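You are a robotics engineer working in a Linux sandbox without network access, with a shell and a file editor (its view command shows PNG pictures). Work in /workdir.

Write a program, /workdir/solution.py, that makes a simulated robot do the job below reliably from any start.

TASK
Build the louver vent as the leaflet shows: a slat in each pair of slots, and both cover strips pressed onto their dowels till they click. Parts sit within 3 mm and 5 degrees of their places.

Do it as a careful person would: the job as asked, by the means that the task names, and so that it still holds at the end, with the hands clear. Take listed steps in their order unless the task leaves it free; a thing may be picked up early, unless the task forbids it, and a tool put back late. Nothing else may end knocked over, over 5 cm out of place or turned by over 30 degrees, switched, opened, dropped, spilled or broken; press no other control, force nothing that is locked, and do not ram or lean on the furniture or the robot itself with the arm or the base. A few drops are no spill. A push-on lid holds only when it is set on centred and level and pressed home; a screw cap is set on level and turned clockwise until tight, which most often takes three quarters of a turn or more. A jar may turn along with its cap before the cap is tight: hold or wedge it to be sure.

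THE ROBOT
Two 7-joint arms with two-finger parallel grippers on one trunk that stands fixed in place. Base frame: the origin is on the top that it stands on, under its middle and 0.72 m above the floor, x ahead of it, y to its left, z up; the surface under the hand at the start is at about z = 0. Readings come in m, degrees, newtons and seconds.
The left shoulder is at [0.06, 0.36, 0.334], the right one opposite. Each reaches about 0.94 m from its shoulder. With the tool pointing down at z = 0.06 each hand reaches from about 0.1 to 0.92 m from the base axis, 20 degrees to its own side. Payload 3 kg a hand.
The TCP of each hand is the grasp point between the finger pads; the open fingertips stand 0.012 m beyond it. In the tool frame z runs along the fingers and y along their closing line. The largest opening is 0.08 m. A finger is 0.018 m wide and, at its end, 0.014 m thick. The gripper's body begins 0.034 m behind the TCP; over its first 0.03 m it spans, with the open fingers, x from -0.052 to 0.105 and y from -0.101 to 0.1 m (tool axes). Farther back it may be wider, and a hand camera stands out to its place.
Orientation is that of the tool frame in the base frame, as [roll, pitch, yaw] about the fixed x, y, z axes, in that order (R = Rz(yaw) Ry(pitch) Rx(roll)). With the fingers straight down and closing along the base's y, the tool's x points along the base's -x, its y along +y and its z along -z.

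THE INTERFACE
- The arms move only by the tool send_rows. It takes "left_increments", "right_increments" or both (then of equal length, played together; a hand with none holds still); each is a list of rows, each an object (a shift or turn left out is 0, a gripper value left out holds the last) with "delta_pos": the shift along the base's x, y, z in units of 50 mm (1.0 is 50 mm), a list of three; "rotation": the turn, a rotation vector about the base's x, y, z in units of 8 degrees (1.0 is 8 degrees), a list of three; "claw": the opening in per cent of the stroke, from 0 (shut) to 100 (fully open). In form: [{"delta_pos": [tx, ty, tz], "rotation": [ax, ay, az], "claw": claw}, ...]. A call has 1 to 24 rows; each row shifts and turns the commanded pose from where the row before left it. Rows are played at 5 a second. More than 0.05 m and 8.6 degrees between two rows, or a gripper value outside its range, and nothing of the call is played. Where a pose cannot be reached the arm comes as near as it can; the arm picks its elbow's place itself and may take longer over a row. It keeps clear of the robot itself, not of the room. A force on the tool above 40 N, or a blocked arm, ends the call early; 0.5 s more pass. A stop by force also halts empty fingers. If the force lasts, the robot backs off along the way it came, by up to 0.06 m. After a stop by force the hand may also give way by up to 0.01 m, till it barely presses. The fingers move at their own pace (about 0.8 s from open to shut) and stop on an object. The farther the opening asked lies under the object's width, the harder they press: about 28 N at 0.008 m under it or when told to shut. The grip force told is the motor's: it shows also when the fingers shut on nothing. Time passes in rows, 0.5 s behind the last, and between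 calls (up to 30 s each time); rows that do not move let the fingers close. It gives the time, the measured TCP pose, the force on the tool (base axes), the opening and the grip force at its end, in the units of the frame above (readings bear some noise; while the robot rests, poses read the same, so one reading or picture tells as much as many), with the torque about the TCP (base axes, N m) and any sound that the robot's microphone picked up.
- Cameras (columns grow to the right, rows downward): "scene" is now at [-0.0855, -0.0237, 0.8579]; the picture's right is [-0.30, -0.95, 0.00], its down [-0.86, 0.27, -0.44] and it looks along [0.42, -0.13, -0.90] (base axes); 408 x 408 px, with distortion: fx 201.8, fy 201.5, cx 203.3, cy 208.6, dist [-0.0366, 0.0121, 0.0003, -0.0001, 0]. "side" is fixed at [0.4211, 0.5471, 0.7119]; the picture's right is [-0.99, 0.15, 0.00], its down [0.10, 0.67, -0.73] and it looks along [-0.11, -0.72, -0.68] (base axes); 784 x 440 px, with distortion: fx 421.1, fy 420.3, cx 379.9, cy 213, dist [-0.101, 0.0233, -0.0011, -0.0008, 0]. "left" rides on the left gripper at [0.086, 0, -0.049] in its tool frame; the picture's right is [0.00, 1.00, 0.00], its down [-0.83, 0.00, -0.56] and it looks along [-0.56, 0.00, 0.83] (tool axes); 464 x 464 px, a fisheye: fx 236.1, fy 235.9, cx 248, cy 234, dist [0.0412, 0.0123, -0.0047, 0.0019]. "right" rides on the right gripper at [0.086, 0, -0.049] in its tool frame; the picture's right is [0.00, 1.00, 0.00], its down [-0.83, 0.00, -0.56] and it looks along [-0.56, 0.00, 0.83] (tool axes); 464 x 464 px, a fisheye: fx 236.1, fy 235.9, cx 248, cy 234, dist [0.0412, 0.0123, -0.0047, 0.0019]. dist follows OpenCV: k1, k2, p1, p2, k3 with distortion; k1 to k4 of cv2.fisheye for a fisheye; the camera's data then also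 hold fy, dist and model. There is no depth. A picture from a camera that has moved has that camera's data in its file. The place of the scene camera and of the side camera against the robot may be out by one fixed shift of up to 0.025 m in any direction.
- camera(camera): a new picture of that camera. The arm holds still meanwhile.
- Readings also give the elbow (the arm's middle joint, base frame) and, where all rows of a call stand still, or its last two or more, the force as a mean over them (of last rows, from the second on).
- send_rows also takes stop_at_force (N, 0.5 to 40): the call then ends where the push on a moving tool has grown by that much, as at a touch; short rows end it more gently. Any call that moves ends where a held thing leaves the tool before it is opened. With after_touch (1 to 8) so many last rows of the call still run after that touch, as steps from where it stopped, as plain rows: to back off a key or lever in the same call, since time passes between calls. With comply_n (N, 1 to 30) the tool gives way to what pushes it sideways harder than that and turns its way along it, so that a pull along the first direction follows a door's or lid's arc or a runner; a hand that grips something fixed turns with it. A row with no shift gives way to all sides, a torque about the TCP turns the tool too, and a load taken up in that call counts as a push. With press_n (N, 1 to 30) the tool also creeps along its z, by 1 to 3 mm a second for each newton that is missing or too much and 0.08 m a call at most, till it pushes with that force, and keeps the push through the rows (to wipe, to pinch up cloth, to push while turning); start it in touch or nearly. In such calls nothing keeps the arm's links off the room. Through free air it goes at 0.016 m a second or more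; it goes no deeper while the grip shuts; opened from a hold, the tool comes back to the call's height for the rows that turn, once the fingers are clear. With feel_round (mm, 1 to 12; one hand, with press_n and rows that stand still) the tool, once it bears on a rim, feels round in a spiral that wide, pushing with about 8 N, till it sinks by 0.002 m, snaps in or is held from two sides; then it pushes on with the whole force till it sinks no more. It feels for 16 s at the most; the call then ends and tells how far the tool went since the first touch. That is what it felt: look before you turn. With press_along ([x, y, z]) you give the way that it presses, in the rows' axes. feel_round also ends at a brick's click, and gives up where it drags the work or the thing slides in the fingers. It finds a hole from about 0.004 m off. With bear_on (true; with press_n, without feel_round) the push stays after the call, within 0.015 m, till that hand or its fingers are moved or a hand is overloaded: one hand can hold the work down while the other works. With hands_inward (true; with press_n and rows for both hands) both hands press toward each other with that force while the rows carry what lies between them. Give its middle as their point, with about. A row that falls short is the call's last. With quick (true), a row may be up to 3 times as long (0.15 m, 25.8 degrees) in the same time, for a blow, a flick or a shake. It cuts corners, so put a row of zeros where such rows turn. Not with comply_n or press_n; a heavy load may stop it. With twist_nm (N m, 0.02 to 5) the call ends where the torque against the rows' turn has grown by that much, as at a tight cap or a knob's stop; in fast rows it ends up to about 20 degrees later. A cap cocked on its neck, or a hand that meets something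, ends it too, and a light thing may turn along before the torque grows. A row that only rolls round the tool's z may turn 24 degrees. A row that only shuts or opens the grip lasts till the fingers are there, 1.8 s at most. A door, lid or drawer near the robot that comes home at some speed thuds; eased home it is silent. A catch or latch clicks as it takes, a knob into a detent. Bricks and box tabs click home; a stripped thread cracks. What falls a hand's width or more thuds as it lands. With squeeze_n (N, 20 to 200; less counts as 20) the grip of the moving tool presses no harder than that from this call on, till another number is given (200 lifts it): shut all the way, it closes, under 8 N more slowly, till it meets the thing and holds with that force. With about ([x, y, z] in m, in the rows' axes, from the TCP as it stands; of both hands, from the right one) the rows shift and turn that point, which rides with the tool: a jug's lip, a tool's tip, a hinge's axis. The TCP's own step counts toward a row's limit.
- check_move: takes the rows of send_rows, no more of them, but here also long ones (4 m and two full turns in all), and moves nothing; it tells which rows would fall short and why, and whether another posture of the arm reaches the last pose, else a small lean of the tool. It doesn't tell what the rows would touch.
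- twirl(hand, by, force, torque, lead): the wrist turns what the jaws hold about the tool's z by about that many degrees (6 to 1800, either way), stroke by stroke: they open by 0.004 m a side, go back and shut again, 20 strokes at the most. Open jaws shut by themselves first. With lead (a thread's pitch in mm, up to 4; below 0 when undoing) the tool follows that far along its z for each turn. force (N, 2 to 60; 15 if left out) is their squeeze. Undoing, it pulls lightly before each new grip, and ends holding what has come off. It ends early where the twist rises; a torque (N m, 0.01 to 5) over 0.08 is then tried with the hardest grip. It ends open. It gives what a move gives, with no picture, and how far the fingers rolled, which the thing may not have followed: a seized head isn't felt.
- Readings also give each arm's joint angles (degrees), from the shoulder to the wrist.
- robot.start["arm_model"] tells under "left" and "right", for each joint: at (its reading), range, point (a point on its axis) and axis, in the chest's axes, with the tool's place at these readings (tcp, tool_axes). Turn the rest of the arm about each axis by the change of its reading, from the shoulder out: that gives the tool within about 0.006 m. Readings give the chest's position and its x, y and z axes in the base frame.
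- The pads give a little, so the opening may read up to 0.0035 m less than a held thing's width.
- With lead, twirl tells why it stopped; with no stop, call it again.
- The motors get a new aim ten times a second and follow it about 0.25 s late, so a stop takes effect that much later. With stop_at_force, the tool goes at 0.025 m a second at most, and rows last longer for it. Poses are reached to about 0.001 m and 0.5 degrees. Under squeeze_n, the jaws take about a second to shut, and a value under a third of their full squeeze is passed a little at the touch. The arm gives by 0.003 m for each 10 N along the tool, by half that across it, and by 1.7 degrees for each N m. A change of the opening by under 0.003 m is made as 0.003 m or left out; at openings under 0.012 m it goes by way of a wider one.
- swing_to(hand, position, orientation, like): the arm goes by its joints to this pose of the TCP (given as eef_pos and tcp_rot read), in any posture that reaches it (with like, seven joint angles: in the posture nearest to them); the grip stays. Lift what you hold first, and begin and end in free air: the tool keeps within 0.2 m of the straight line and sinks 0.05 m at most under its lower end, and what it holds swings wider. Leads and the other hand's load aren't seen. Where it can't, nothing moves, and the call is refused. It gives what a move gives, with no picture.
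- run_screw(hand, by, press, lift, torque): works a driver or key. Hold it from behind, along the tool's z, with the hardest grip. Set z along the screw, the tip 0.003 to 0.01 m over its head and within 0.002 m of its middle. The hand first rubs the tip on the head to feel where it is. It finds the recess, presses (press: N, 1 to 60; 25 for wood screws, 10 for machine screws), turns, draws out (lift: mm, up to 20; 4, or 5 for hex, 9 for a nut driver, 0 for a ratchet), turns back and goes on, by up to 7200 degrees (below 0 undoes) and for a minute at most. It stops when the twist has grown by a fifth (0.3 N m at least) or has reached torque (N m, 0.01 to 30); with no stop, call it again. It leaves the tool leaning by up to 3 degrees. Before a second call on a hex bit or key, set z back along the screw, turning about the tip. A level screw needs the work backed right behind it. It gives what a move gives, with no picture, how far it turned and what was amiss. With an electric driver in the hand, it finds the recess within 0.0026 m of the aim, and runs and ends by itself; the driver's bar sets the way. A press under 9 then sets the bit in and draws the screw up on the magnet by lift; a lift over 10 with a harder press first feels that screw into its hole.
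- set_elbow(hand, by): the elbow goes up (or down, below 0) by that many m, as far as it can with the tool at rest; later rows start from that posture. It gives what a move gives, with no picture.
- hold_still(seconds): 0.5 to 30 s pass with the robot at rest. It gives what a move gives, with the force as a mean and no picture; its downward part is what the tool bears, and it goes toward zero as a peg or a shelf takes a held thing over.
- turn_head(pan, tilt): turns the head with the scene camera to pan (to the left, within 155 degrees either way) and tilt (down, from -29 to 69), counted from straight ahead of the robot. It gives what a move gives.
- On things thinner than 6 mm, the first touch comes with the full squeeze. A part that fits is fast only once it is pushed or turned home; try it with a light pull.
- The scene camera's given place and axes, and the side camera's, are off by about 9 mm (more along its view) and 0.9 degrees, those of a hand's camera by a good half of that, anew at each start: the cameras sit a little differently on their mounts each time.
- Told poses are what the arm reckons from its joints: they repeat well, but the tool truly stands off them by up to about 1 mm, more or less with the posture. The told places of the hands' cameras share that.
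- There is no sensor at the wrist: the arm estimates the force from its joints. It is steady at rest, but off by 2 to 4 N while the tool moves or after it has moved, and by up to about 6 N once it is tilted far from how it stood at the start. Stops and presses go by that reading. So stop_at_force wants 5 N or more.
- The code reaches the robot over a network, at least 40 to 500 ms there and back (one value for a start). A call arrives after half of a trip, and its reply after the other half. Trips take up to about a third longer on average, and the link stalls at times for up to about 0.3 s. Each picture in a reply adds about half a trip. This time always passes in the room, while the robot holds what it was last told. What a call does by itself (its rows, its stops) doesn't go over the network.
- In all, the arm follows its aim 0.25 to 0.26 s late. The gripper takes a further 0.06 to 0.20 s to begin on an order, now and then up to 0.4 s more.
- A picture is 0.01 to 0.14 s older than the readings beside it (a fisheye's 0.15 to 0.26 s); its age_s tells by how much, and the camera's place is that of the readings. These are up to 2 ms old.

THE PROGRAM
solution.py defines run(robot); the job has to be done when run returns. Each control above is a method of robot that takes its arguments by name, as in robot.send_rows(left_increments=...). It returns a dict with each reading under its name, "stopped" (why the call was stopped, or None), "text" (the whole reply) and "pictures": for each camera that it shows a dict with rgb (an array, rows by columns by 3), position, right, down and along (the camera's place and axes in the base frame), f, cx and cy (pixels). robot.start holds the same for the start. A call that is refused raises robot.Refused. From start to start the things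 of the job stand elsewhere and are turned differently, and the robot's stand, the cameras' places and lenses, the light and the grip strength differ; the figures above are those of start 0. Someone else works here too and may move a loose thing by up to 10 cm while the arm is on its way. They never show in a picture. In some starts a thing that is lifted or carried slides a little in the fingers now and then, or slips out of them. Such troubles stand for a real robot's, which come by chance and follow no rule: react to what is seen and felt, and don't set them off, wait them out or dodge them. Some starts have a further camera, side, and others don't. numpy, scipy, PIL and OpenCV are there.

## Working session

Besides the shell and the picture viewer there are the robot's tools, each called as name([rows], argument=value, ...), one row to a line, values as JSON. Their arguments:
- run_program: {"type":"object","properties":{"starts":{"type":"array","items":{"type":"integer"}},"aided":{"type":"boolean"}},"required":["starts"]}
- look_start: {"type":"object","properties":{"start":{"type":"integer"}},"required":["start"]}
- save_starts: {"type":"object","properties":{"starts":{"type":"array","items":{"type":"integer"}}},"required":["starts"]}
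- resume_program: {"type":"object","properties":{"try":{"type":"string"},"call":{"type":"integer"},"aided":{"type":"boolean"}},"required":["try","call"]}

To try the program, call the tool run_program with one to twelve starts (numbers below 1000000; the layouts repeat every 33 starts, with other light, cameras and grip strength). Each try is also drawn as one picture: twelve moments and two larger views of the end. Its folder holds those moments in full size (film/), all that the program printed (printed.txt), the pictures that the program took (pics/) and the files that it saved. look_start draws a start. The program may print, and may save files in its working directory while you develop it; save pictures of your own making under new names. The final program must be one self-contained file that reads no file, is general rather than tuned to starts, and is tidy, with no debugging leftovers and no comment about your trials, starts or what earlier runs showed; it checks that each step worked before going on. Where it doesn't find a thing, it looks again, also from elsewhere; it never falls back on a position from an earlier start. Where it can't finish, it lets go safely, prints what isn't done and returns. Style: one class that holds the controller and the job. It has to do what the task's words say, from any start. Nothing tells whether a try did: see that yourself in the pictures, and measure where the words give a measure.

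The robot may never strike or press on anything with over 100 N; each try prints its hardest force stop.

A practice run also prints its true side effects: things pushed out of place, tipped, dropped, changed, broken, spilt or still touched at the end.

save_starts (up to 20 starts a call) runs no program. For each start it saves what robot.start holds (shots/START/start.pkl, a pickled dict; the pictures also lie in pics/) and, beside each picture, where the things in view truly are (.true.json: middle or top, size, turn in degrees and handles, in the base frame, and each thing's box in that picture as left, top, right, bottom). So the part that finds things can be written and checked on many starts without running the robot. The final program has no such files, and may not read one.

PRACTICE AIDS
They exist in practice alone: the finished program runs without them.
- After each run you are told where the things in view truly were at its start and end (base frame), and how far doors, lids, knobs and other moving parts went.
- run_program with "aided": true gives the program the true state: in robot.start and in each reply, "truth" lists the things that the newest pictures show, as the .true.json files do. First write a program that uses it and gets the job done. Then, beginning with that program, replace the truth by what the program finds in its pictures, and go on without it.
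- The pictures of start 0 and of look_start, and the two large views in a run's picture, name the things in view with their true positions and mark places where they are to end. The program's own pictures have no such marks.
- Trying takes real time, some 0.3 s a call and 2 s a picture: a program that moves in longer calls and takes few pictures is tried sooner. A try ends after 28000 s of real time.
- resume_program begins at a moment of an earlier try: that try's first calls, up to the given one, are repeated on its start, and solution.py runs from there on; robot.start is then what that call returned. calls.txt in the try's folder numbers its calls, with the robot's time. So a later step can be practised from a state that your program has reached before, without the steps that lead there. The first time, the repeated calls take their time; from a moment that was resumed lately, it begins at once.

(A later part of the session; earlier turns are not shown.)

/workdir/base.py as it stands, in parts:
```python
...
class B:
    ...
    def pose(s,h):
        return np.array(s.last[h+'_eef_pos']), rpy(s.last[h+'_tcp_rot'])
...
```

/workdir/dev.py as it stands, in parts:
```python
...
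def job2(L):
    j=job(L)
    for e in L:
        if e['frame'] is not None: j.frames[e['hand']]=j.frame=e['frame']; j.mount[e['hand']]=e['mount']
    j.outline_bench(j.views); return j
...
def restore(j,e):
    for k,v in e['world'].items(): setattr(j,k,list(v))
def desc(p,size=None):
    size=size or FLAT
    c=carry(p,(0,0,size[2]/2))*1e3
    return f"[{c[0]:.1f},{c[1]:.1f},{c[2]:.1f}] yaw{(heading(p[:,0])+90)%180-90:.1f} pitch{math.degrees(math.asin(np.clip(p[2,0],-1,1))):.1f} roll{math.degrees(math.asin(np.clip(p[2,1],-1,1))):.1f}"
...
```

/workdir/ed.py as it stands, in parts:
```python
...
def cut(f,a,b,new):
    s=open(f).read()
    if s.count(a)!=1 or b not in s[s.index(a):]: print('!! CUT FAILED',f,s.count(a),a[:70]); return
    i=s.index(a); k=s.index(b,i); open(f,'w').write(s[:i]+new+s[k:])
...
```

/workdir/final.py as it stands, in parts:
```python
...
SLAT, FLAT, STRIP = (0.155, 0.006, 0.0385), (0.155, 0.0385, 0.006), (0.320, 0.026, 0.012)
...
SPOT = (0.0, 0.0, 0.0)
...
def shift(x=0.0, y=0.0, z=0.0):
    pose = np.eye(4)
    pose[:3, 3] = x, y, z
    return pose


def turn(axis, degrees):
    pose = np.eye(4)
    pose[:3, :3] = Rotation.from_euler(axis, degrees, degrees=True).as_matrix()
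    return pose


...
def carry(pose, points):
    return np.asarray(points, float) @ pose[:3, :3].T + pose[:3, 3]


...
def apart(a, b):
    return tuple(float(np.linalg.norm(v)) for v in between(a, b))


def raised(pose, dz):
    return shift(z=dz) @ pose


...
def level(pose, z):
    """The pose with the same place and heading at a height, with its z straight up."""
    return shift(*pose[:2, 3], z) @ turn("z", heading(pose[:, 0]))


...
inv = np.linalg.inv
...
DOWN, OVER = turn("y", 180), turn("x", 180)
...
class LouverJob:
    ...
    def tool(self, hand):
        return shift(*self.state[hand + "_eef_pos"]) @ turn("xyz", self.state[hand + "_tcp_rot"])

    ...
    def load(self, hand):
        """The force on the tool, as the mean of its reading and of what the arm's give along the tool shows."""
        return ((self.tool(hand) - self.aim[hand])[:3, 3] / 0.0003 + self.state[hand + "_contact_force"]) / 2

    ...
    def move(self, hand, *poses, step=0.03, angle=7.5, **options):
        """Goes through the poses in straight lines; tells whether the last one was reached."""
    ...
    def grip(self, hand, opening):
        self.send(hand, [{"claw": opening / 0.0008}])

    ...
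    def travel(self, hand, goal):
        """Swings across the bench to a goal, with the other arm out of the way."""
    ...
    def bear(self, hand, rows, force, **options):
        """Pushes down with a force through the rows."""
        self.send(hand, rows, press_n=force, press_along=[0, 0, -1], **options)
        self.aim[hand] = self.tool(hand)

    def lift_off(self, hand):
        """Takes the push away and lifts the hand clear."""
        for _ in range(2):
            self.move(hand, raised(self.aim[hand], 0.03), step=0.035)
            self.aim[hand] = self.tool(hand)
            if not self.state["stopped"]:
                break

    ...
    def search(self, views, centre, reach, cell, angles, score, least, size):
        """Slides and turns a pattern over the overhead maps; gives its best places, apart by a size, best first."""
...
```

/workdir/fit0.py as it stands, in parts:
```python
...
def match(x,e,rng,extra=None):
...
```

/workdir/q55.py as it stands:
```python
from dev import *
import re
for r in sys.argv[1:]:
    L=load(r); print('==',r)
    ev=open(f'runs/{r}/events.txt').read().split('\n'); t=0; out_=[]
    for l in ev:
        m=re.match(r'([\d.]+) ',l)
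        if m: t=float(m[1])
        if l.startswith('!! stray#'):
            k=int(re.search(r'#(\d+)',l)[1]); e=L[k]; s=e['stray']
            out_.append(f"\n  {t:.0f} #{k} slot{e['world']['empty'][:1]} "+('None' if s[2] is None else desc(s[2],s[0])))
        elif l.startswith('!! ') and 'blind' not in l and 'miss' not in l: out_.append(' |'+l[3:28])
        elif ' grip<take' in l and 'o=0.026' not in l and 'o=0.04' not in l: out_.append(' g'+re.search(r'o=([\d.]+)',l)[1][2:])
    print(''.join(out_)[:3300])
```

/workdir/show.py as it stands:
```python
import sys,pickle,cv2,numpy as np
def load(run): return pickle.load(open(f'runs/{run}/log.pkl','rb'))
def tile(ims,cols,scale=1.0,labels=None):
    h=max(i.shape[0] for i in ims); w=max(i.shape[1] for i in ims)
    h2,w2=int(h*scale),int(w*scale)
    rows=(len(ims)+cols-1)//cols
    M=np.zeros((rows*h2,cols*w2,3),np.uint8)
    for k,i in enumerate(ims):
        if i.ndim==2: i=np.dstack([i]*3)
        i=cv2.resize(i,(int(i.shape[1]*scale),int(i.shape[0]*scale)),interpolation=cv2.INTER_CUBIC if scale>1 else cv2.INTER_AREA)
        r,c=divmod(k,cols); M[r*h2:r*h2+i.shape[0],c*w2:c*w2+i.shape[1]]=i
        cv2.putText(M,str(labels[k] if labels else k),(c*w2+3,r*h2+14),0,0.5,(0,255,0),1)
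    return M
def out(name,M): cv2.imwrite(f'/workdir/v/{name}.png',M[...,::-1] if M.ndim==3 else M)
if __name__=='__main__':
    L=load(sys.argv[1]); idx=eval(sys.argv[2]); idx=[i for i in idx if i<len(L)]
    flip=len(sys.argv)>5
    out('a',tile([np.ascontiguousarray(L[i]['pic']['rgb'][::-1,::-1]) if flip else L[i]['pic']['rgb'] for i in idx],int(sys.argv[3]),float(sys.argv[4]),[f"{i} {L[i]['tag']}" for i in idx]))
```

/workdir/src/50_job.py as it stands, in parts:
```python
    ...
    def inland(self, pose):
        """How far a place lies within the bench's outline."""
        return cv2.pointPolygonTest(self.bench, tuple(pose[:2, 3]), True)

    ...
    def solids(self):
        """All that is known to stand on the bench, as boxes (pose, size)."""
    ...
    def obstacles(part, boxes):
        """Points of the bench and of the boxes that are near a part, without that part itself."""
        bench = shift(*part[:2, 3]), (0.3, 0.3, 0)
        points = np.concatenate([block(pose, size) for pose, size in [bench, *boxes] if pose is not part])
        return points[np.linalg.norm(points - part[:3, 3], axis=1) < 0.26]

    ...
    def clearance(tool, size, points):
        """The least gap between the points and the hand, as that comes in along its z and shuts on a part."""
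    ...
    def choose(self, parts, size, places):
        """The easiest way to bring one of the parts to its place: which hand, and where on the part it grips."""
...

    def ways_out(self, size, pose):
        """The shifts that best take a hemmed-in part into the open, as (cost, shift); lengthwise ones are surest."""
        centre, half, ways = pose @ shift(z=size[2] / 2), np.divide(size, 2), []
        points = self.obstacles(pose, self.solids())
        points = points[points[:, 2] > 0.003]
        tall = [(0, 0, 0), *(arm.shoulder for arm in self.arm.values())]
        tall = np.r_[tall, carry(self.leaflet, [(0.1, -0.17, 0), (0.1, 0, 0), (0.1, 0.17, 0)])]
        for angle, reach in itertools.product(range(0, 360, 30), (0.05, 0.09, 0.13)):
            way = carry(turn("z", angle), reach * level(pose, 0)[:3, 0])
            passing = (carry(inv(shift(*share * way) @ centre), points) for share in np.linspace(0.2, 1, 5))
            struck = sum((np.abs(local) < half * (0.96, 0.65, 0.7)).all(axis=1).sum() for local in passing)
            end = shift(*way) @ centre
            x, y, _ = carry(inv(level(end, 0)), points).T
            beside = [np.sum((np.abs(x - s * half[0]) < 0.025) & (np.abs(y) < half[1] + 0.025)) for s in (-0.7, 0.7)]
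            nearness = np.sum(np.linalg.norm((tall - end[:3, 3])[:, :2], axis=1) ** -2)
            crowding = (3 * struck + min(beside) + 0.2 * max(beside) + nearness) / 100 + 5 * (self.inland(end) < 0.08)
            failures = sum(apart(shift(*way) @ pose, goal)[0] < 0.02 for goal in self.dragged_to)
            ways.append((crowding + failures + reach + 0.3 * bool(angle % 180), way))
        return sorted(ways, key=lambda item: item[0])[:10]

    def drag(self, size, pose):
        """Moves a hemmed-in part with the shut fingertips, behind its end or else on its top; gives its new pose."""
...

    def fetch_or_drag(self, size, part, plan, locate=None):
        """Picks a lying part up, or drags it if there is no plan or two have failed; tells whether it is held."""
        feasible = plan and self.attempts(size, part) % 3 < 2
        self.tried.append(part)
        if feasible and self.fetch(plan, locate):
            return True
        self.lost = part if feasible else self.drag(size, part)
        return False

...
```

```bash
cd /workdir && cat src/30_arm.py; cat q76.py
```

```text
class LouverJob:
    """Drives both arms and their cameras through the job."""

    def __init__(self, robot):
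        self.robot = robot
        self.state = robot.start
        self.aim = {hand: self.tool(hand) for hand in HANDS}
        self.arm = {hand: self.read_arm(hand) for hand in HANDS}
        self.mount = {hand: self.read_mount(hand) for hand in HANDS}
        self.parked, self.heard, self.bench_colour = {}, "", {}
        self.frame, self.frames, self.bench, self.leaflet = None, {}, None, None
        self.slats, self.strips, self.grooves, self.empty, self.covers = [], [], [], list(range(SLOTS)), []
        self.lost, self.put_off, self.searched = None, [], []
        self.barred, self.tried, self.dragged_to = [], [], []
        self.chance = np.random.default_rng(0)

    # ---------------------------------------------------------------- the arms' reach

    def read_arm(self, hand):
        model, chest = self.state["arm_model"][hand], np.array(self.state["chest position"])
        axes, points = np.array(model["axis"]), np.array(model["point"]) + chest
        return SimpleNamespace(
            at=np.array(model["at"]), limits=np.array(model["range"]), points=points, shoulder=points[0],
            axes=axes / np.linalg.norm(axes, axis=1, keepdims=True),
            tool=rigid(np.array(model["tool_axes"]), model["tcp"] + chest))

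    def read_mount(self, hand):
        picture = self.state["pictures"][hand]
        camera = rigid([picture["right"], picture["down"], picture["along"]], picture["position"])
        return inv(self.tool(hand)) @ camera

    def forward(self, hand, joints):
        """The tool's pose and its Jacobian at these joint angles."""
        arm, pose, points, axes = self.arm[hand], np.eye(4), [], []
        turns = Rotation.from_rotvec(arm.axes * (joints - arm.at)[:, None], degrees=True).as_matrix()
        for point, axis, rotation in zip(arm.points, arm.axes, turns):
            points.append(carry(pose, point))
            axes.append(pose[:3, :3] @ axis)
            step = shift(*(point - rotation @ point))
            step[:3, :3] = rotation
            pose = pose @ step
        pose, axes = pose @ arm.tool, np.array(axes)
        return pose, np.vstack([np.cross(axes, pose[:3, 3] - points).T, 0.3 * axes.T])

    def posture(self, hand, pose):
        """The joint angles that reach a pose with the elbow upright, or None."""
        arm = self.arm[hand]
        joints = np.array([0.0, 10.0, 0.0, 125.0, 0.0, 45.0, 0.0])
        joints[0] = arm.axes[0, 2] * heading(pose[:3, 3] - arm.shoulder)
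        start = self.forward(hand, joints)[0]
        joints[6] = -arm.axes[0, 2] * (heading(pose[:3, 0]) - heading(start[:3, 0]))
        middle = arm.limits[6].mean()
        joints[6] = (joints[6] - middle + 180) % 360 - 180 + middle
        for _ in range(25):
            reached, jacobian = self.forward(hand, joints)
            move, rotation = between(reached, pose)
            error = np.r_[move, 0.3 * np.radians(rotation)]
            if np.linalg.norm(error) < 0.001:
                return joints
            jacobian[:, 2] = 0
            step = np.degrees(jacobian.T @ np.linalg.solve(jacobian @ jacobian.T + 1e-4 * np.eye(6), error))
            joints = joints + step / max(1.0, np.abs(step).max() / 20)
        return None

    def strain(self, hand, *poses):
        """0 for poses in easy reach, about 1 at the edge of it, infinite beyond it or against the robot."""
        worst, limits, wanted = 0.0, self.arm[hand].limits, np.array([30, 20, 30, 14, 40, 30, 35])
        for pose in poses:
            body = carry(pose, [*BODY_POINTS, CAMERA_END])
            if (np.hypot(body[:, 0], body[:, 1]) < np.where(body[:, 2] < 0.09, 0.056, 0.03)).any():
                return math.inf
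            if any((np.linalg.norm((body - arm.shoulder)[:, :2], axis=1) < 0.106).any() for arm in self.arm.values()):
                return math.inf
            joints = self.posture(hand, pose)
            if joints is None:
                return math.inf
            near_limit = np.max(1 - np.minimum(joints - limits[:, 0], limits[:, 1] - joints) / wanted) / 0.85
            stretched, wrist_straight = (55 - joints[3]) / 30, (20 - joints[5]) / 26
            forearm = np.linspace(self.arm[hand].shoulder, carry(pose, (0, 0, -0.21)), 20)
            round_trunk = min(0.9, (0.13 - np.hypot(forearm[:, 0], forearm[:, 1]).min()) / 0.07)
            near_other = (0.25 - np.linalg.norm((forearm[-1] - self.arm[self.other(hand)].shoulder)[:2])) / 0.06
            worst = max(worst, near_limit, stretched, wrist_straight, round_trunk, near_other)
        return worst if worst < 1 else math.inf

    # ---------------------------------------------------------------- moving

    def tool(self, hand):
        return shift(*self.state[hand + "_eef_pos"]) @ turn("xyz", self.state[hand + "_tcp_rot"])

    def opening(self, hand):
        return self.state[hand + "_opening"]

    def load(self, hand):
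        """The force on the tool, as the mean of its reading and of what the arm's give along the tool shows."""
        return ((self.tool(hand) - self.aim[hand])[:3, 3] / 0.0003 + self.state[hand + "_contact_force"]) / 2

    @staticmethod
    def rows(start, poses, step, angle):
        rows = []
        for pose in poses:
            move, rotation = between(start, pose)
            count = max(1, math.ceil(max(np.linalg.norm(move) / step, np.linalg.norm(rotation) / angle)))
            rows += [{"delta_pos": (move / count / 0.05).tolist(), "rotation": (rotation / count / 8).tolist()}
                     for _ in range(count)]
            start = pose
        return rows

    def note(self, reply):
        self.state = reply
        self.heard += str(reply.get("heard") or "")

    def send(self, hand, rows, **options):
        try:
            self.note(self.robot.send_rows(**{hand + "_increments": rows}, **options))
        except self.robot.Refused as reason:
            self.state = {**self.state, "stopped": str(reason)}

    def arrived(self, hand, aim):
        distance, rotation = apart(self.tool(hand), aim)
        there = not self.state["stopped"] and distance < 0.008 and rotation < 3
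        self.aim[hand] = aim if there and "out of reach" not in self.state["text"] else self.tool(hand)
        self.parked.pop(hand, None)
        return there

    def move(self, hand, *poses, step=0.03, angle=7.5, **options):
        """Goes through the poses in straight lines; tells whether the last one was reached."""
        rows = self.rows(self.aim[hand], poses, step, angle)
        for first in range(0, len(rows), 24):
            batch, aim = rows[first:first + 24], self.aim[hand]
            for row in batch:
                aim = stepped(aim, np.multiply(row["delta_pos"], 0.05), np.multiply(row["rotation"], 8))
            self.send(hand, batch, **options)
            if not self.arrived(hand, aim):
                return False
        return True

    def swing(self, hand, pose):
        """Goes to a pose by the joints, with the elbow upright."""
        joints = self.posture(hand, pose)
        if joints is None:
            return False
        orientation = Rotation.from_matrix(pose[:3, :3]).as_euler("xyz", degrees=True)
        try:
            self.note(self.robot.swing_to(
                hand=hand, position=pose[:3, 3].tolist(), orientation=orientation.tolist(), like=joints.tolist()))
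        except self.robot.Refused:
            return False
        return self.arrived(hand, pose)

    def settle(self, hand, pose, tolerance=0.0004):
        """Goes to a pose in free air and trims it until the arm reads it; each try comes in along the tool."""
        aim = pose
        for _ in range(4):
            self.move(hand, aim @ shift(z=-0.004), aim, aim, step=0.015)
            move, rotation = between(self.tool(hand), pose)
            blocked = np.linalg.norm(move) > 0.003
            if blocked or np.linalg.norm((move @ pose[:3, :3])[:2]) < tolerance and np.linalg.norm(rotation) < 0.2:
                break
            aim = stepped(aim, 0.7 * move, 0.7 * rotation)

    def grip(self, hand, opening):
        self.send(hand, [{"claw": opening / 0.0008}])

    @staticmethod
    def other(hand):
        return HANDS[1 - HANDS.index(hand)]

    def gate(self, hand, pose, height=SWING):
        """The pose above this one from which the hand moves clear of the parts, the robot and the leaflet."""
        pose = at_height(pose, max(pose[2, 3], height))
        if self.frame is None or pose[2, 3] > 0.3:
            return pose
        beyond = (pose[:3, 3] - self.frame[:3, 3]) @ self.away()
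        back = max(beyond, 0) if np.hypot(*pose[:2, 3]) > 0.25 else np.hypot(*pose[:2, 3]) - 0.25
        gate = shift(*-back * self.away()) @ pose
        out = (gate[:3, 3] - self.arm[self.other(hand)].shoulder) * (1, 1, 0)
        gate = shift(*out * max(0.26 / np.linalg.norm(out) - 1, 0)) @ gate
        gates = (stepped(gate, 0, (0, 0, yaw)) for yaw in (0, 20, -20))
        return next((gate for gate in gates if self.strain(hand, gate) < math.inf), pose)

    def away(self):
        """The direction across the frame that leads away from the robot."""
        return self.frame[:3, 1] * np.sign(self.frame[:3, 1] @ self.frame[:3, 3])

    def withdraw(self, hand, height=SWING):
        here, gate = self.aim[hand], self.gate(hand, self.aim[hand], height)
        return apart(here, gate)[0] < 0.002 or self.move(hand, at_height(here, gate[2, 3]), gate)

    def travel(self, hand, goal):
        """Swings across the bench to a goal, with the other arm out of the way."""
        self.park(self.other(hand))
        self.withdraw(hand)
        gate = self.gate(hand, goal)
        halfway = stepped(self.aim[hand], *np.divide(between(self.aim[hand], gate), 2))
        if not (self.swing(hand, gate) or self.swing(hand, halfway) and self.swing(hand, gate)):
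            return False
        return apart(gate, goal)[0] < 0.001 or self.move(hand, at_height(goal, gate[2, 3]), goal)

    def sweep(self, hand, grip, goal):
        """Takes a held part straight to a goal, turning it about its middle the way that the wrist can follow."""
        start, joints = self.aim[hand] @ grip, self.posture(hand, goal @ inv(grip))
        if joints is None:
            return False
        change, yaw = joints - self.state[hand + "_joint angles"], heading(goal[:, 0]) - heading(start[:, 0])
        yaw += 360 * round((self.arm[hand].axes[0, 2] * (change[0] - change[6]) - yaw) / 360)
        move, tilt = between(start, stepped(goal, 0, (0, 0, -yaw)))
        shares = np.linspace(0, 1, 2 + int(abs(yaw) / 21))[1:]
        path = [stepped(stepped(start, share * move, share * tilt), 0, (0, 0, share * yaw)) for share in shares]
        return self.move(hand, *(pose @ inv(grip) for pose in path))

    def bring(self, plan, *places):
        """Carries the held part low over the places and down to the last one; tells whether it got there."""
        hand, tool = plan.hand, inv(plan.grip)
        self.park(self.other(hand))
        if not self.withdraw(hand, CARRY):
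            return False
        if all(self.sweep(hand, plan.grip, raised(place, max(CARRY - (place @ tool)[2, 3], 0))) for place in places):
            return apart(self.aim[hand], places[-1] @ tool)[0] < 0.001 or self.move(hand, places[-1] @ tool)
        return plan.size != STRIP and self.opening(hand) > 0.003 and self.travel(hand, places[-1] @ tool)

    def bear(self, hand, rows, force, **options):
        """Pushes down with a force through the rows."""
        self.send(hand, rows, press_n=force, press_along=[0, 0, -1], **options)
        self.aim[hand] = self.tool(hand)

    def lift_off(self, hand):
        """Takes the push away and lifts the hand clear."""
        for _ in range(2):
            self.move(hand, raised(self.aim[hand], 0.03), step=0.035)
            self.aim[hand] = self.tool(hand)
            if not self.state["stopped"]:
                break

    def park(self, hand, height=PARK):
        """Raises a hand in front of its shoulder, out of the other's way."""
        if self.parked.get(hand) != height:
            x, y, _ = self.arm[hand].shoulder
            pose = shift(x + 0.28, y, height) @ DOWN @ turn("y", 20)
            self.withdraw(hand)
            if self.swing(hand, pose) or self.move(hand, raised(self.aim[hand], 0.15)) and self.swing(hand, pose):
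                self.parked[hand] = height
from dev import *
for run,ks in (('055_start122',(107,111,123)),('055_start127',(52,103)),('055_start113',(48,127,139)),('055_start115',(28,97)),('059_start189',(28,)),('059_start183',(45,)),('059_start113',(31,))):
    L=load(run); j=job2(L)
    for k in ks:
        restore(j,L[k]); p=L[k]['stray'][2]; t=time.time(); print(run,k,desc(p),end=' ')
        j.slide=lambda plan,way,on_top: print('|',plan.hand[0],'%.1f'%plan.cost,'top' if on_top else 'END',np.round(way[:2]*1e3).astype(int),end=' ')
        j.dragged_to=[]
        for _ in range(3): j.drag(FLAT,p)
        print('%.1fs'%(time.time()-t))
```

```bash
cd /workdir && cat > q78.py <<'E'
from dev import *
import re
rows=[]
for r in sorted(glob.glob('runs/060_*')):
    r=r[5:]; L=load(r); ev=open(f'runs/{r}/events.txt').read().split('\n')
    idx=[(i,int(re.search(r'#(\d+)',l)[1])) for i,l in enumerate(ev) if l.startswith('!! stray#')]
    for (i,k),(i2,k2) in zip(idx,idx[1:]):
        seg=ev[i:i2]; m=[re.match(r'!! (.) s(-?\d+) w(-?\d+),(-?\d+)',l) for l in seg]; m=[x for x in m if x]
        if not m or L[k2]['stray'][2] is None: continue
        m=m[0]; a,b=L[k]['stray'][2],L[k2]['stray'][2]; w=np.array([int(m[3]),int(m[4])]); u=w/np.linalg.norm(w)
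        l=[l for l in seg if 'move<slide' in l][0]; rot=eval(re.findall(r'\[[^\]]*\]',l)[1]); R=turn('xyz',rot)
        lead=R[:2,2]@u; xa=abs(R[:2,0]@u)
        d=(carry(b,(0,0,.003))-carry(a,(0,0,.003)))[:2]*1e3
        rows.append((abs(int(m[2]))>90, abs(a[:2,0]@u)>0.98, f"{r[-3:]}#{k} s{m[2]} |w|{np.linalg.norm(w):.0f} tip-lead{lead:+.2f} x{xa:.1f} z{a[2,3]*1e3:.0f} moved {d@u:.0f} {'HIT' if any('HIT' in l for l in seg) else ''}"))
for key in ((1,1),(0,1),(0,0)):
    print('END' if key[0] else 'top','lengthwise' if key[1] else 'across')
    for a,b,t in rows:
        if (a,b)==key: print('  ',t)
E
python3 q78.py; python3 q55.py 060_start113 060_start189 060_start183 060_start127 060_start115 060_start181| cut -c1-170
```

```text
END lengthwise
   113#71 s-98 |w|90 tip-lead+0.00 x0.0 z14 moved 83 
   122#41 s-98 |w|50 tip-lead-0.00 x0.0 z6 moved 42 
   122#61 s-98 |w|90 tip-lead+0.00 x0.0 z6 moved 85 HIT
   122#73 s98 |w|50 tip-lead-0.00 x0.0 z6 moved 43 
   122#85 s97 |w|50 tip-lead-0.00 x0.0 z6 moved 39 
   122#154 s98 |w|50 tip-lead+0.00 x0.0 z6 moved 43 
   122#162 s98 |w|50 tip-lead+0.00 x0.0 z6 moved 42 
   122#185 s-97 |w|50 tip-lead-0.00 x0.0 z16 moved 12 
   122#189 s-98 |w|130 tip-lead-0.00 x0.0 z6 moved 124 
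   127#27 s98 |w|90 tip-lead+0.00 x0.0 z6 moved 83 
   184#30 s-97 |w|90 tip-lead-0.00 x0.0 z20 moved 60 
   184#42 s97 |w|50 tip-lead+0.00 x0.0 z13 moved 46 
   184#72 s98 |w|50 tip-lead+0.00 x0.0 z6 moved 44 
   184#80 s97 |w|50 tip-lead-0.00 x0.0 z6 moved 44 
   184#84 s98 |w|90 tip-lead+0.00 x0.0 z6 moved 83 
   184#113 s-97 |w|130 tip-lead+0.00 x0.0 z19 moved 40 
   184#117 s-97 |w|50 tip-lead+0.00 x0.0 z14 moved 27 
   189#37 s-97 |w|130 tip-lead+0.00 x0.0 z22 moved 77 
   189#82 s97 |w|130 tip-lead+0.00 x0.0 z6 moved 124 
top lengthwise
   115#78 s0 |w|130 tip-lead+0.26 x1.0 z13 moved 65 
   122#45 s0 |w|90 tip-lead-0.26 x1.0 z6 moved 30 
   122#49 s0 |w|90 tip-lead+0.26 x1.0 z6 moved 9 
   122#57 s0 |w|130 tip-lead-0.00 x0.0 z6 moved 3 
   122#65 s-0 |w|90 tip-lead+0.26 x1.0 z6 moved 28 
   122#77 s0 |w|50 tip-lead+0.00 x1.0 z6 moved 3 
   122#81 s25 |w|50 tip-lead-0.00 x1.0 z6 moved 12 
   122#89 s62 |w|50 tip-lead+0.00 x1.0 z6 moved 6 
   122#105 s62 |w|130 tip-lead+0.00 x1.0 z6 moved 8 
   122#166 s-0 |w|50 tip-lead+0.26 x1.0 z6 moved 12 
   183#38 s0 |w|50 tip-lead+0.26 x1.0 z6 moved 13 
   183#42 s0 |w|90 tip-lead+0.26 x1.0 z6 moved 28 
   183#68 s0 |w|50 tip-lead+0.26 x1.0 z6 moved 14 
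   183#72 s-0 |w|130 tip-lead-0.26 x1.0 z6 moved 34 
   184#76 s0 |w|50 tip-lead+0.26 x1.0 z6 moved 8 
   189#49 s0 |w|50 tip-lead+0.26 x1.0 z6 moved 20 
top across
   122#53 s0 |w|50 tip-lead+0.23 x0.8 z6 moved 11 
   122#69 s0 |w|50 tip-lead+0.13 x0.5 z6 moved 14 
   122#93 s25 |w|130 tip-lead-0.13 x0.5 z6 moved 12 
   122#97 s25 |w|90 tip-lead-0.00 x0.5 z6 moved 2 HIT
   122#101 s25 |w|130 tip-lead-0.00 x0.0 z6 moved 1 HIT
   122#109 s25 |w|50 tip-lead-0.13 x0.5 z6 moved 16 
   122#113 s0 |w|130 tip-lead-0.22 x0.8 z6 moved 1 HIT
   122#117 s25 |w|130 tip-lead-0.13 x0.5 z6 moved 2 HIT
   122#121 s25 |w|50 tip-lead-0.00 x0.5 z6 moved -0 HIT
   122#125 s0 |w|130 tip-lead-0.26 x1.0 z6 moved 8 
   122#129 s0 |w|90 tip-lead-0.13 x0.5 z9 moved 16 HIT
   122#150 s-0 |w|50 tip-lead-0.13 x0.5 z6 moved 12 
   122#158 s0 |w|50 tip-lead+0.22 x0.8 z6 moved 13 
   122#170 s0 |w|50 tip-lead-0.23 x0.8 z6 moved 16 
   127#31 s0 |w|50 tip-lead-0.26 x1.0 z6 moved 11 
   184#64 s0 |w|50 tip-lead-0.26 x1.0 z6 moved 1 
   184#68 s0 |w|50 tip-lead+0.13 x0.5 z6 moved 19 
   184#121 s0 |w|130 tip-lead+0.13 x0.5 z9 moved 1 HIT
   184#125 s0 |w|49 tip-lead+0.22 x0.8 z6 moved 4 HIT
   184#129 s0 |w|130 tip-lead-0.22 x0.8 z6 moved 2 HIT
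   184#133 s0 |w|50 tip-lead+0.00 x0.9 z6 moved 4 HIT
   184#137 s0 |w|50 tip-lead+0.13 x0.5 z6 moved 17 
   189#41 s0 |w|50 tip-lead+0.13 x0.5 z9 moved 2 HIT
   189#45 s0 |w|50 tip-lead+0.26 x1.0 z10 moved 8 
   189#53 s0 |w|50 tip-lead-0.13 x0.5 z6 moved 20 
== 060_start113
 g0052 |put s |insert_slat x
  84 #16 slot[0] [341.9,-387.0,27.1] yaw-23.1 pitch10.2 roll46.9 g0122 |take x g0052 g0052 g0052 |put l |insert_slat x
  246 #32 slot[2] [558.9,225.0,3.0] yaw-66.6 pitch0.0 roll0.0 g0373 g0052 |put l |insert_slat x
  358 #40 slot[3] [607.4,233.9,3.0] yaw79.4 pitch0.0 roll0.0 g0373 g0122 |take x g0052 |put l |insert_slat x
  516 #53 slot[4] [612.7,-347.3,3.0] yaw-73.3 pitch0.0 roll0.0 g0373 g0104 |take x g0052 |put s |insert_slat x
  658 #65 slot[5] [358.0,-605.0,10.4] yaw-9.6 pitch0.4 roll-27.5 |take x
  687 #68 slot[5] [357.8,-604.8,10.3] yaw-9.7 pitch0.7 roll-26.4 |take x
  716 #71 slot[5] [358.3,-604.9,11.2] yaw-9.6 pitch0.4 roll-27.5 |drag |r s-98 w89,-15
  753 #74 slot[5] [438.7,-625.4,3.0] yaw-11.5 pitch0.0 roll0.0 g0374 g0092 |take x g0119 |take x
  898 #87 slot[6] [315.9,-404.8,25.1] yaw-23.7 pitch7.5 roll47.7 g0133 |take x
  937 #90 slot[6] [311.8,-405.2,26.9] yaw-16.0 pitch5.8 roll60.4 g0119 g0257 |take x
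  970 #93 slot[6] [372.1,-470.5,31.4] yaw-14.2 pitch1.8 roll79.7 g0052 g0052
  1131 #117 slot[8] [311.1,-404.3,24.0] yaw-17.5 pitch6.0 roll39.3 g0072 |swing failed right [ 0.34 |['it found no way there;  g0252 g0252
== 060_start189
 g0052 |slat_is_home x
  144 #21 slot[0] [447.5,-143.2,19.0] yaw1.2 pitch1.4 roll-42.6 g0053 |put f |insert_slat x
  200 #26 slot[1] [415.9,-278.3,31.8] yaw7.7 pitch11.1 roll-52.3 g0052 g0052 |put f |insert_slat x
  292 #33 slot[2] [403.4,-237.3,19.9] yaw-7.8 pitch-4.4 roll-35.3 |take x
  337 #37 slot[2] [403.6,-237.0,19.9] yaw-7.9 pitch-4.9 roll-34.7 |drag |l s-97 w129,-18
  387 #41 slot[2] [478.6,-256.8,6.1] yaw-2.2 pitch-0.3 roll-5.4 |drag |l s0 w23,-44 |HIT bear<slide<drag
  433 #45 slot[2] [479.5,-258.8,6.9] yaw-1.7 pitch0.3 roll1.7 |drag |r s0 w-1,-50
  476 #49 slot[2] [479.2,-267.3,3.0] yaw-1.9 pitch0.0 roll0.0 |drag |l s0 w50,-2
  526 #53 slot[2] [499.5,-268.7,3.0] yaw-1.6 pitch0.0 roll0.0 |drag |r s0 w24,-44
  566 #57 slot[2] [509.0,-286.0,3.0] yaw-1.6 pitch0.0 roll0.0 g0373 |hand_over x
  623 #61 slot[2] [357.2,-29.7,39.0] yaw-89.7 pitch0.0 roll0.0 g0373 |SLIP |sweep x |hand_over x
  675 #65 slot[2] [367.9,-10.2,39.0] yaw-60.0 pitch0.0 roll0.0 g0373 g0053 g0053 g0053 g0053 |put f |insert_slat x
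  920 #82 slot[6] [455.5,197.5,3.0] yaw-4.5 pitch0.0 roll0.0 |drag |l s97 w-130,10
  958 #86 slot[6] [331.4,206.3,3.0] yaw-4.4 pitch0.0 roll0.0 g0373 g0053 |put s |insert_slat x
  1070 #94 slot[7] [333.3,-386.3,25.5] yaw7.2 pitch-0.1 roll-46.2 g0361 |hand_over x |HIT move<lay_down<recover
  1131 #98 slot[7] [357.9,-29.9,39.0] yaw-89.5 pitch0.0 roll0.0 g0374 g0052 g0251 g0252
== 060_start183
 g0053 g0053 |put f |insert_slat x
  152 #19 slot[1] [502.7,180.8,24.9] yaw6.1 pitch-3.2 roll2.5 g0373 |locate_slat x g0053 g0053 g0053 |put f |insert_slat x
  381 #38 slot[4] [396.1,204.0,3.0] yaw-1.3 pitch0.0 roll0.0 |drag |l s0 w-50,1
  414 #42 slot[4] [383.1,203.4,3.0] yaw-1.4 pitch0.0 roll0.0 |drag |r s0 w-90,2
  454 #46 slot[4] [355.3,205.7,3.0] yaw-1.1 pitch0.0 roll0.0 g0373 g0053 |swing failed left [0.34 0 |['it found no way there;  g0053 g0052 |put s |insert_slat x
  646 #60 slot[7] [397.1,-470.7,29.6] yaw-37.9 pitch-0.6 roll4.4 g0372 g0053 |put f |insert_slat x
  764 #68 slot[8] [525.9,-265.7,3.0] yaw2.0 pitch0.0 roll0.0 |drag |r s0 w-50,-2
  804 #72 slot[8] [511.5,-267.1,3.0] yaw0.6 pitch0.0 roll0.0 |drag |l s-0 w-130,-1
  848 #76 slot[8] [477.3,-279.8,3.0] yaw-7.3 pitch0.0 roll0.0 g0373 g0251 g0252
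== 060_start127
 g0051 |put f |insert_slat x
  92 #15 slot[0] [582.3,-222.4,3.0] yaw38.9 pitch0.0 roll0.0 g0371 |hand_over x
  144 #19 slot[0] [344.9,-123.1,39.0] yaw-45.2 pitch0.0 roll0.0 g0374 g0051 |put f |insert_slat x
  249 #27 slot[1] [564.3,-231.2,3.0] yaw45.6 pitch0.0 roll0.0 |drag |r s98 w63,64
  292 #31 slot[1] [622.6,-171.8,3.0] yaw45.6 pitch0.0 roll0.0 |drag |r s0 w36,-35
  334 #35 slot[1] [631.4,-179.0,3.0] yaw46.3 pitch0.0 roll0.0 g0371 |hand_over x
  399 #39 slot[1] [344.2,-121.9,39.0] yaw-44.7 pitch0.0 roll0.0 g0374 g0051 |put l |insert_slat x
  506 #47 slot[2] [680.6,-212.2,3.0] yaw-42.8 pitch0.0 roll0.0 g0371 g0051 g0051 g0051 g0051 g0051 g0051 g025 |HIT bear<press_strip<buil g025
== 060_start115
 g0053 g0053 |put f |insert_slat x
  140 #19 slot[1] [528.7,-320.7,16.5] yaw12.2 pitch0.1 roll-50.8 g0053 g0053 g0053 g0053 |put f |insert_slat x
  315 #34 slot[4] [525.8,186.9,3.0] yaw-8.1 pitch0.0 roll0.0 g0373 g0053 g0053 |put f |insert_slat x |swing failed right [ 0.34 |['it found no way there; 
  483 #45 slot[6] [448.3,173.1,3.0] yaw4.8 pitch0.0 roll0.0 g0374 g0053 |put f |insert_slat x
  608 #53 slot[7] [503.5,-305.2,23.5] yaw-7.1 pitch0.6 roll-4.6 g0372 |hand_over x
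  681 #61 slot[7] [356.9,-81.5,39.0] yaw89.2 pitch0.0 roll0.0 g0373
  830 #78 slot[8] [529.0,-314.4,10.1] yaw9.1 pitch0.5 roll-28.4 |drag |r s0 w-128,-20
  874 #82 slot[8] [464.5,-320.4,3.0] yaw7.6 pitch0.0 roll0.0 g0373 g0252 g0252 |HIT bear<press_strip<buil
== 060_start181
 g0053 |put l |insert_slat x
  101 #16 slot[0] [650.7,-428.7,3.0] yaw-82.9 pitch0.0 roll0.0 g0374 g0053 g0053 g0053 g0053 g0053 |put s |insert_slat x
  360 #36 slot[5] [315.6,307.6,28.6] yaw17.6 pitch-0.3 roll-1.0 g0374 g0053 g0053 g0053 |put f |insert_slat x
  542 #50 slot[8] [467.0,-318.6,3.0] yaw14.4 pitch0.0 roll0.0 g0374 g0252 g0252 |SLIP |sweep x
  701 #60 slot[] [221.1,-78.1,6.0] yaw-59.7 pitch0.0 roll0.0 g0252
```

```bash
cd /workdir && cp -r src src_bak14 && cat > q79.py <<'E'
from dev import *
from multiprocessing import Pool
CASES=[('060_start122',41),('060_start122',150),('060_start122',189),('060_start184',64),('060_start184',125),('060_start189',49),('060_start189',82),('060_start183',38),('060_start183',68),('060_start127',27),('055_start122',107),('055_start127',52),('055_start113',48),('055_start115',28),('059_start189',28),('059_start183',45),('060_start184',30),('060_start184',113),('060_start189',37),('060_start115',78)]
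def sim(case):
    run,k=case; L=load(run); j=job2(L); restore(j,L[k]); p=L[k]['stray'][2]; out=[f"{run[:3]}_{run[-3:]}#{k} {desc(p)[:30]}"]; t=time.time()
    tilted=abs(p[2,2])<0.999 or p[2,3]>0.008
    pts=j.obstacles(p,j.solids()); pts=pts[pts[:,2]>0.003]; half=np.divide(FLAT,2)
    for n in range(12):
        if (n or not tilted) and j.choose([p],FLAT,j.flat_places): out.append('OK'); break
        act=[]; j.slide=lambda plan,way,on_top: (j.barred.append((plan.hand,plan.grasp)),act.append((plan,way,on_top)))
        j.drag(FLAT,p)
        if not act: out.append('none'); break
        plan,way,on_top=act[0]; d=np.linalg.norm(way); u=way/d; along=abs(u@p[:3,0])>0.98
        got=d-0.007 if not on_top else 0.22*d if along else min(0.013,0.6*d)
        out.append(f"{'t' if on_top else 'E'}{np.round(way[:2]*1e3).astype(int).tolist()}")
        if tilted: break
        for s in np.arange(0,got,0.001):
            q=shift(*0.001*u)@p; c=carry(inv(q@shift(z=0.003)),pts)
            c0=carry(inv(p@shift(z=0.003)),pts)
            if (np.abs(c)<half+(0,0,0.001)).all(axis=1).sum()>(np.abs(c0)<half+(0,0,0.001)).all(axis=1).sum()+1: out.append('blk'); break
            p=q
    return ' '.join(out)+f' {time.time()-t:.0f}s'
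with Pool(4) as P:
    for s in P.imap(sim,CASES): print(s,flush=True)
E
nproc; OMP_NUM_THREADS=1 python3 q79.py
```

```text
2
060_122#41 [467.7,259.0,3.0] yaw-6.9 pitc E[50, -6] t[-89, 11] t[-50, 6] t[-89, 11] t[-40, 30] E[50, -6] E[50, -6] blk t[-50, 6] t[-40, 30] t[-129, 16] OK 17s
060_122#150 [444.2,245.1,3.0] yaw0.1 pitch t[-43, 25] E[50, 0] t[-43, 25] E[50, 0] t[-50, 0] t[-130, 0] t[-50, 0] E[-130, 0] blk OK 14s
060_122#189 [402.2,241.6,3.0] yaw0.2 pitch E[-130, 0] blk OK 2s
060_184#64 [388.3,194.7,3.0] yaw-0.4 pitc t[0, 50] t[25, 43] OK 3s
060_184#125 [492.9,-258.1,3.0] yaw-5.9 pit t[50, -5] t[53, -119] blk OK 4s
060_189#49 [479.2,-267.3,3.0] yaw-1.9 pit t[24, -44] OK 2s
060_189#82 [455.5,197.5,3.0] yaw-4.5 pitc E[-130, 10] OK 2s
060_183#38 [396.1,204.0,3.0] yaw-1.3 pitc t[-50, 1] t[1, 50] OK 3s
060_183#68 [525.9,-265.7,3.0] yaw2.0 pitc t[-50, -2] t[-90, -3] E[50, 2] OK 6s
060_127#27 [564.3,-231.2,3.0] yaw45.6 pit E[63, 64] OK 2s
055_122#107 [457.9,283.9,3.0] yaw3.4 pitch OK 0s
055_127#52 [258.7,94.6,16.2] yaw50.1 pitc E[58, 69] 1s
055_113#48 [426.0,-319.2,3.0] yaw3.3 pitc E[-50, -3] E[-50, -3] OK 4s
055_115#28 [443.3,-178.3,32.5] yaw17.3 pi t[-15, 48] 1s
059_189#28 [442.6,195.7,3.0] yaw0.2 pitch E[-130, 0] OK 2s
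059_183#45 [492.6,-261.0,3.0] yaw-3.6 pit E[50, -3] OK 2s
060_184#30 [449.0,-250.7,17.6] yaw-16.2 p E[86, -25] 1s
060_184#113 [424.5,-254.6,15.6] yaw-6.3 pi E[129, -14] 1s
060_189#37 [403.6,-237.0,19.9] yaw-7.9 pi E[129, -18] 1s
060_115#78 [529.0,-314.4,10.1] yaw9.1 pit t[-128, -20] 1s
```

```bash
cd /workdir && cat ed.py && cat > e86.py <<'E'
from ed import *
cut(J,'    def ways_out(self','    def fetch_or_drag(', '''    def ways_out(self, size, pose, points):
        """The shifts that best take a hemmed-in part to where it can be gripped, as (cost, shift)."""
        centre, half, ways = pose @ shift(z=size[2] / 2), np.divide(size, 2), []
        tall = [(0, 0, 0), *(arm.shoulder for arm in self.arm.values())]
        tall = np.r_[tall, carry(self.leaflet, [(0.1, -0.17, 0), (0.1, 0, 0), (0.1, 0.17, 0)])]
        for angle, reach in itertools.product(range(0, 360, 30), (0.02, 0.05, 0.09, 0.13)):
            way = carry(turn("z", angle), reach * level(pose, 0)[:3, 0])
            passing = (carry(inv(shift(*share * way) @ centre), points) for share in np.linspace(0.2, 1, 5))
            struck = sum((np.abs(local) < half * (0.96, 0.65, 0.7)).all(axis=1).sum() for local in passing)
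            end = shift(*way) @ centre
            x, y, _ = carry(inv(level(end, 0)), points).T
            beside = [np.sum((np.abs(x - s * half[0]) < 0.025) & (np.abs(y) < half[1] + 0.025)) for s in (-0.7, 0.7)]
            nearness = np.sum(np.linalg.norm((tall - end[:3, 3])[:, :2], axis=1) ** -2)
            crowding = (3 * struck + min(beside) + 0.2 * max(beside) + nearness) / 100 + 5 * (self.inland(end) < 0.08)
            failures = sum(apart(shift(*way) @ pose, goal)[0] < 0.01 for goal in self.dragged_to)
            no_grip = not self.choose([shift(*way) @ pose], size, lambda _, part: [(0, part)])
            ways.append((crowding + failures + 3 * no_grip + 0.3 * bool(angle % 180), way))
        return sorted(ways, key=lambda item: item[0])[:12]

    def free_share(self, tool, way, points):
        """How much of a way the shut hand can slide before it comes near one of the points."""
        start, *gaps = (self.clearance(shift(*share * way) @ raised(tool, -0.004), SPOT, points)
                        for share in np.linspace(0, 1, 21))
        return np.cumprod(np.greater(gaps, min(start - 0.002, 0.005))).mean()

    def drag(self, size, pose):
        """Moves a hemmed-in part with the shut fingertips, behind its end or else on its top; gives its new pose."""
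        top, points, plans = level(pose, pose[2, 3]) @ OVER, self.obstacles(pose, self.solids()), []
        points = points[points[:, 2] > 0.003]

        def ends(way, grip, spot):
            off_middle, would_ride_up = apart(spot, top)[0] / size[0], abs(grip[2, 0]) > 0.1
            cost = would_ride_up if off_middle > 0.5 else 0.7 + 5 * off_middle + 15 * np.linalg.norm(way)
            return [(cost, shift(*way) @ spot @ turn("z", flip)) for flip in (0, 180)]

        for cost, way in self.ways_out(size, pose, points):
            reach = np.linalg.norm(way)
            along = way @ top[:3, 0] / reach
            behind = pose @ shift(-np.sign(along) * (size[0] / 2 + 0.02), 0, size[2] / 2)
            behind = level(behind, behind[2, 3] - size[2] / 2) @ OVER
            spots = [top @ shift(share * size[0]) for share in (0, -0.16, 0.16, -0.4, 0.4)]
            spots += [behind] if abs(along) > 0.99 else []
            if plan := self.choose(spots, SPOT, functools.partial(ends, way)):
                # Fingertips behind a part have a gap to close first, and those on its top slip.
                on_top = plan.part is not behind
                stroke = way / reach * (min(2.5 * reach, 0.13) if on_top else reach + 0.015)
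                stroke *= self.free_share(plan.grasp, stroke, points)
                shortfall = max(1 - np.linalg.norm(stroke) / reach, 0)
                plans.append((cost + plan.cost + 4 * shortfall, plan, way, stroke, on_top))
        if not plans:
            return pose
        _, plan, way, stroke, on_top = min(plans, key=lambda item: item[0])
        self.slide(plan, stroke, on_top)
        self.dragged_to.append(shift(*way) @ pose)
        return self.dragged_to[-1]

    def slide(self, plan, way, on_top):
        """Sets the shut fingertips down at a spot and slides them along a way, as far as that goes easily."""
        hand = plan.hand
        self.barred.append((hand, plan.grasp))
        self.grip(hand, 0)
        if self.travel(hand, raised(plan.grasp, 0.02)):
            touched = not self.move(hand, raised(plan.grasp, -0.008 if on_top else -0.004), step=0.003, stop_at_force=6)
            if on_top and touched:
                self.bear(hand, self.rows(plan.grasp, [shift(*way) @ plan.grasp], 0.0055, 1), 6, stop_at_force=18)
            elif not on_top:
                self.move(hand, raised(self.tool(hand), 0.0013))
                self.move(hand, shift(*way) @ self.aim[hand], step=0.005, stop_at_force=12)
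            self.lift_off(hand)

''')
E
python3 e86.py && sed -i 's/with Pool(4)/with Pool(2)/' q79.py && OMP_NUM_THREADS=1 python3 q79.py
```

```text
def sub(f,a,b):
    s=open(f).read()
    if s.count(a)!=1: print('!! SUB FAILED',f,s.count(a),a[:70]); return
    open(f,'w').write(s.replace(a,b))
def cut(f,a,b,new):
    s=open(f).read()
    if s.count(a)!=1 or b not in s[s.index(a):]: print('!! CUT FAILED',f,s.count(a),a[:70]); return
    i=s.index(a); k=s.index(b,i); open(f,'w').write(s[:i]+new+s[k:])
H,A,V,J,D=['/workdir/src/'+n+'.py' for n in ('10_head','30_arm','40_vision','50_job','90_dev')]
060_122#41 [467.7,259.0,3.0] yaw-6.9 pitc t[5, 6] t[28, 12] t[18, 8] OK 23s
060_122#150 [444.2,245.1,3.0] yaw0.1 pitch t[-108, 62] t[-23, 39] E[-65, 0] OK 23s
060_122#189 [402.2,241.6,3.0] yaw0.2 pitch E[-145, 0] blk OK 7s
060_184#64 [388.3,194.7,3.0] yaw-0.4 pitc t[1, 125] t[0, 50] OK 14s
060_184#125 [492.9,-258.1,3.0] yaw-5.9 pit E[65, -7] OK 8s
060_189#49 [479.2,-267.3,3.0] yaw-1.9 pit t[24, -44] OK 8s
060_189#82 [455.5,197.5,3.0] yaw-4.5 pitc E[-145, 11] OK 7s
060_183#38 [396.1,204.0,3.0] yaw-1.3 pitc t[1, 50] OK 6s
060_183#68 [525.9,-265.7,3.0] yaw2.0 pitc t[-23, -44] OK 8s
060_127#27 [564.3,-231.2,3.0] yaw45.6 pit E[-101, -104] OK 7s
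055_122#107 [457.9,283.9,3.0] yaw3.4 pitch OK 0s
055_127#52 [258.7,94.6,16.2] yaw50.1 pitc E[67, 81] 7s
055_113#48 [426.0,-319.2,3.0] yaw3.3 pitc E[-65, -4] OK 7s
055_115#28 [443.3,-178.3,32.5] yaw17.3 pi t[-37, 119] 7s
059_189#28 [442.6,195.7,3.0] yaw0.2 pitch E[-145, 0] OK 7s
059_183#45 [492.6,-261.0,3.0] yaw-3.6 pit t[-3, -50] OK 8s
060_184#30 [449.0,-250.7,17.6] yaw-16.2 p E[101, -29] 7s
060_184#113 [424.5,-254.6,15.6] yaw-6.3 pi E[144, -16] 7s
060_189#37 [403.6,-237.0,19.9] yaw-7.9 pi E[144, -20] 7s
060_115#78 [529.0,-314.4,10.1] yaw9.1 pit E[35, 6] 7s
```

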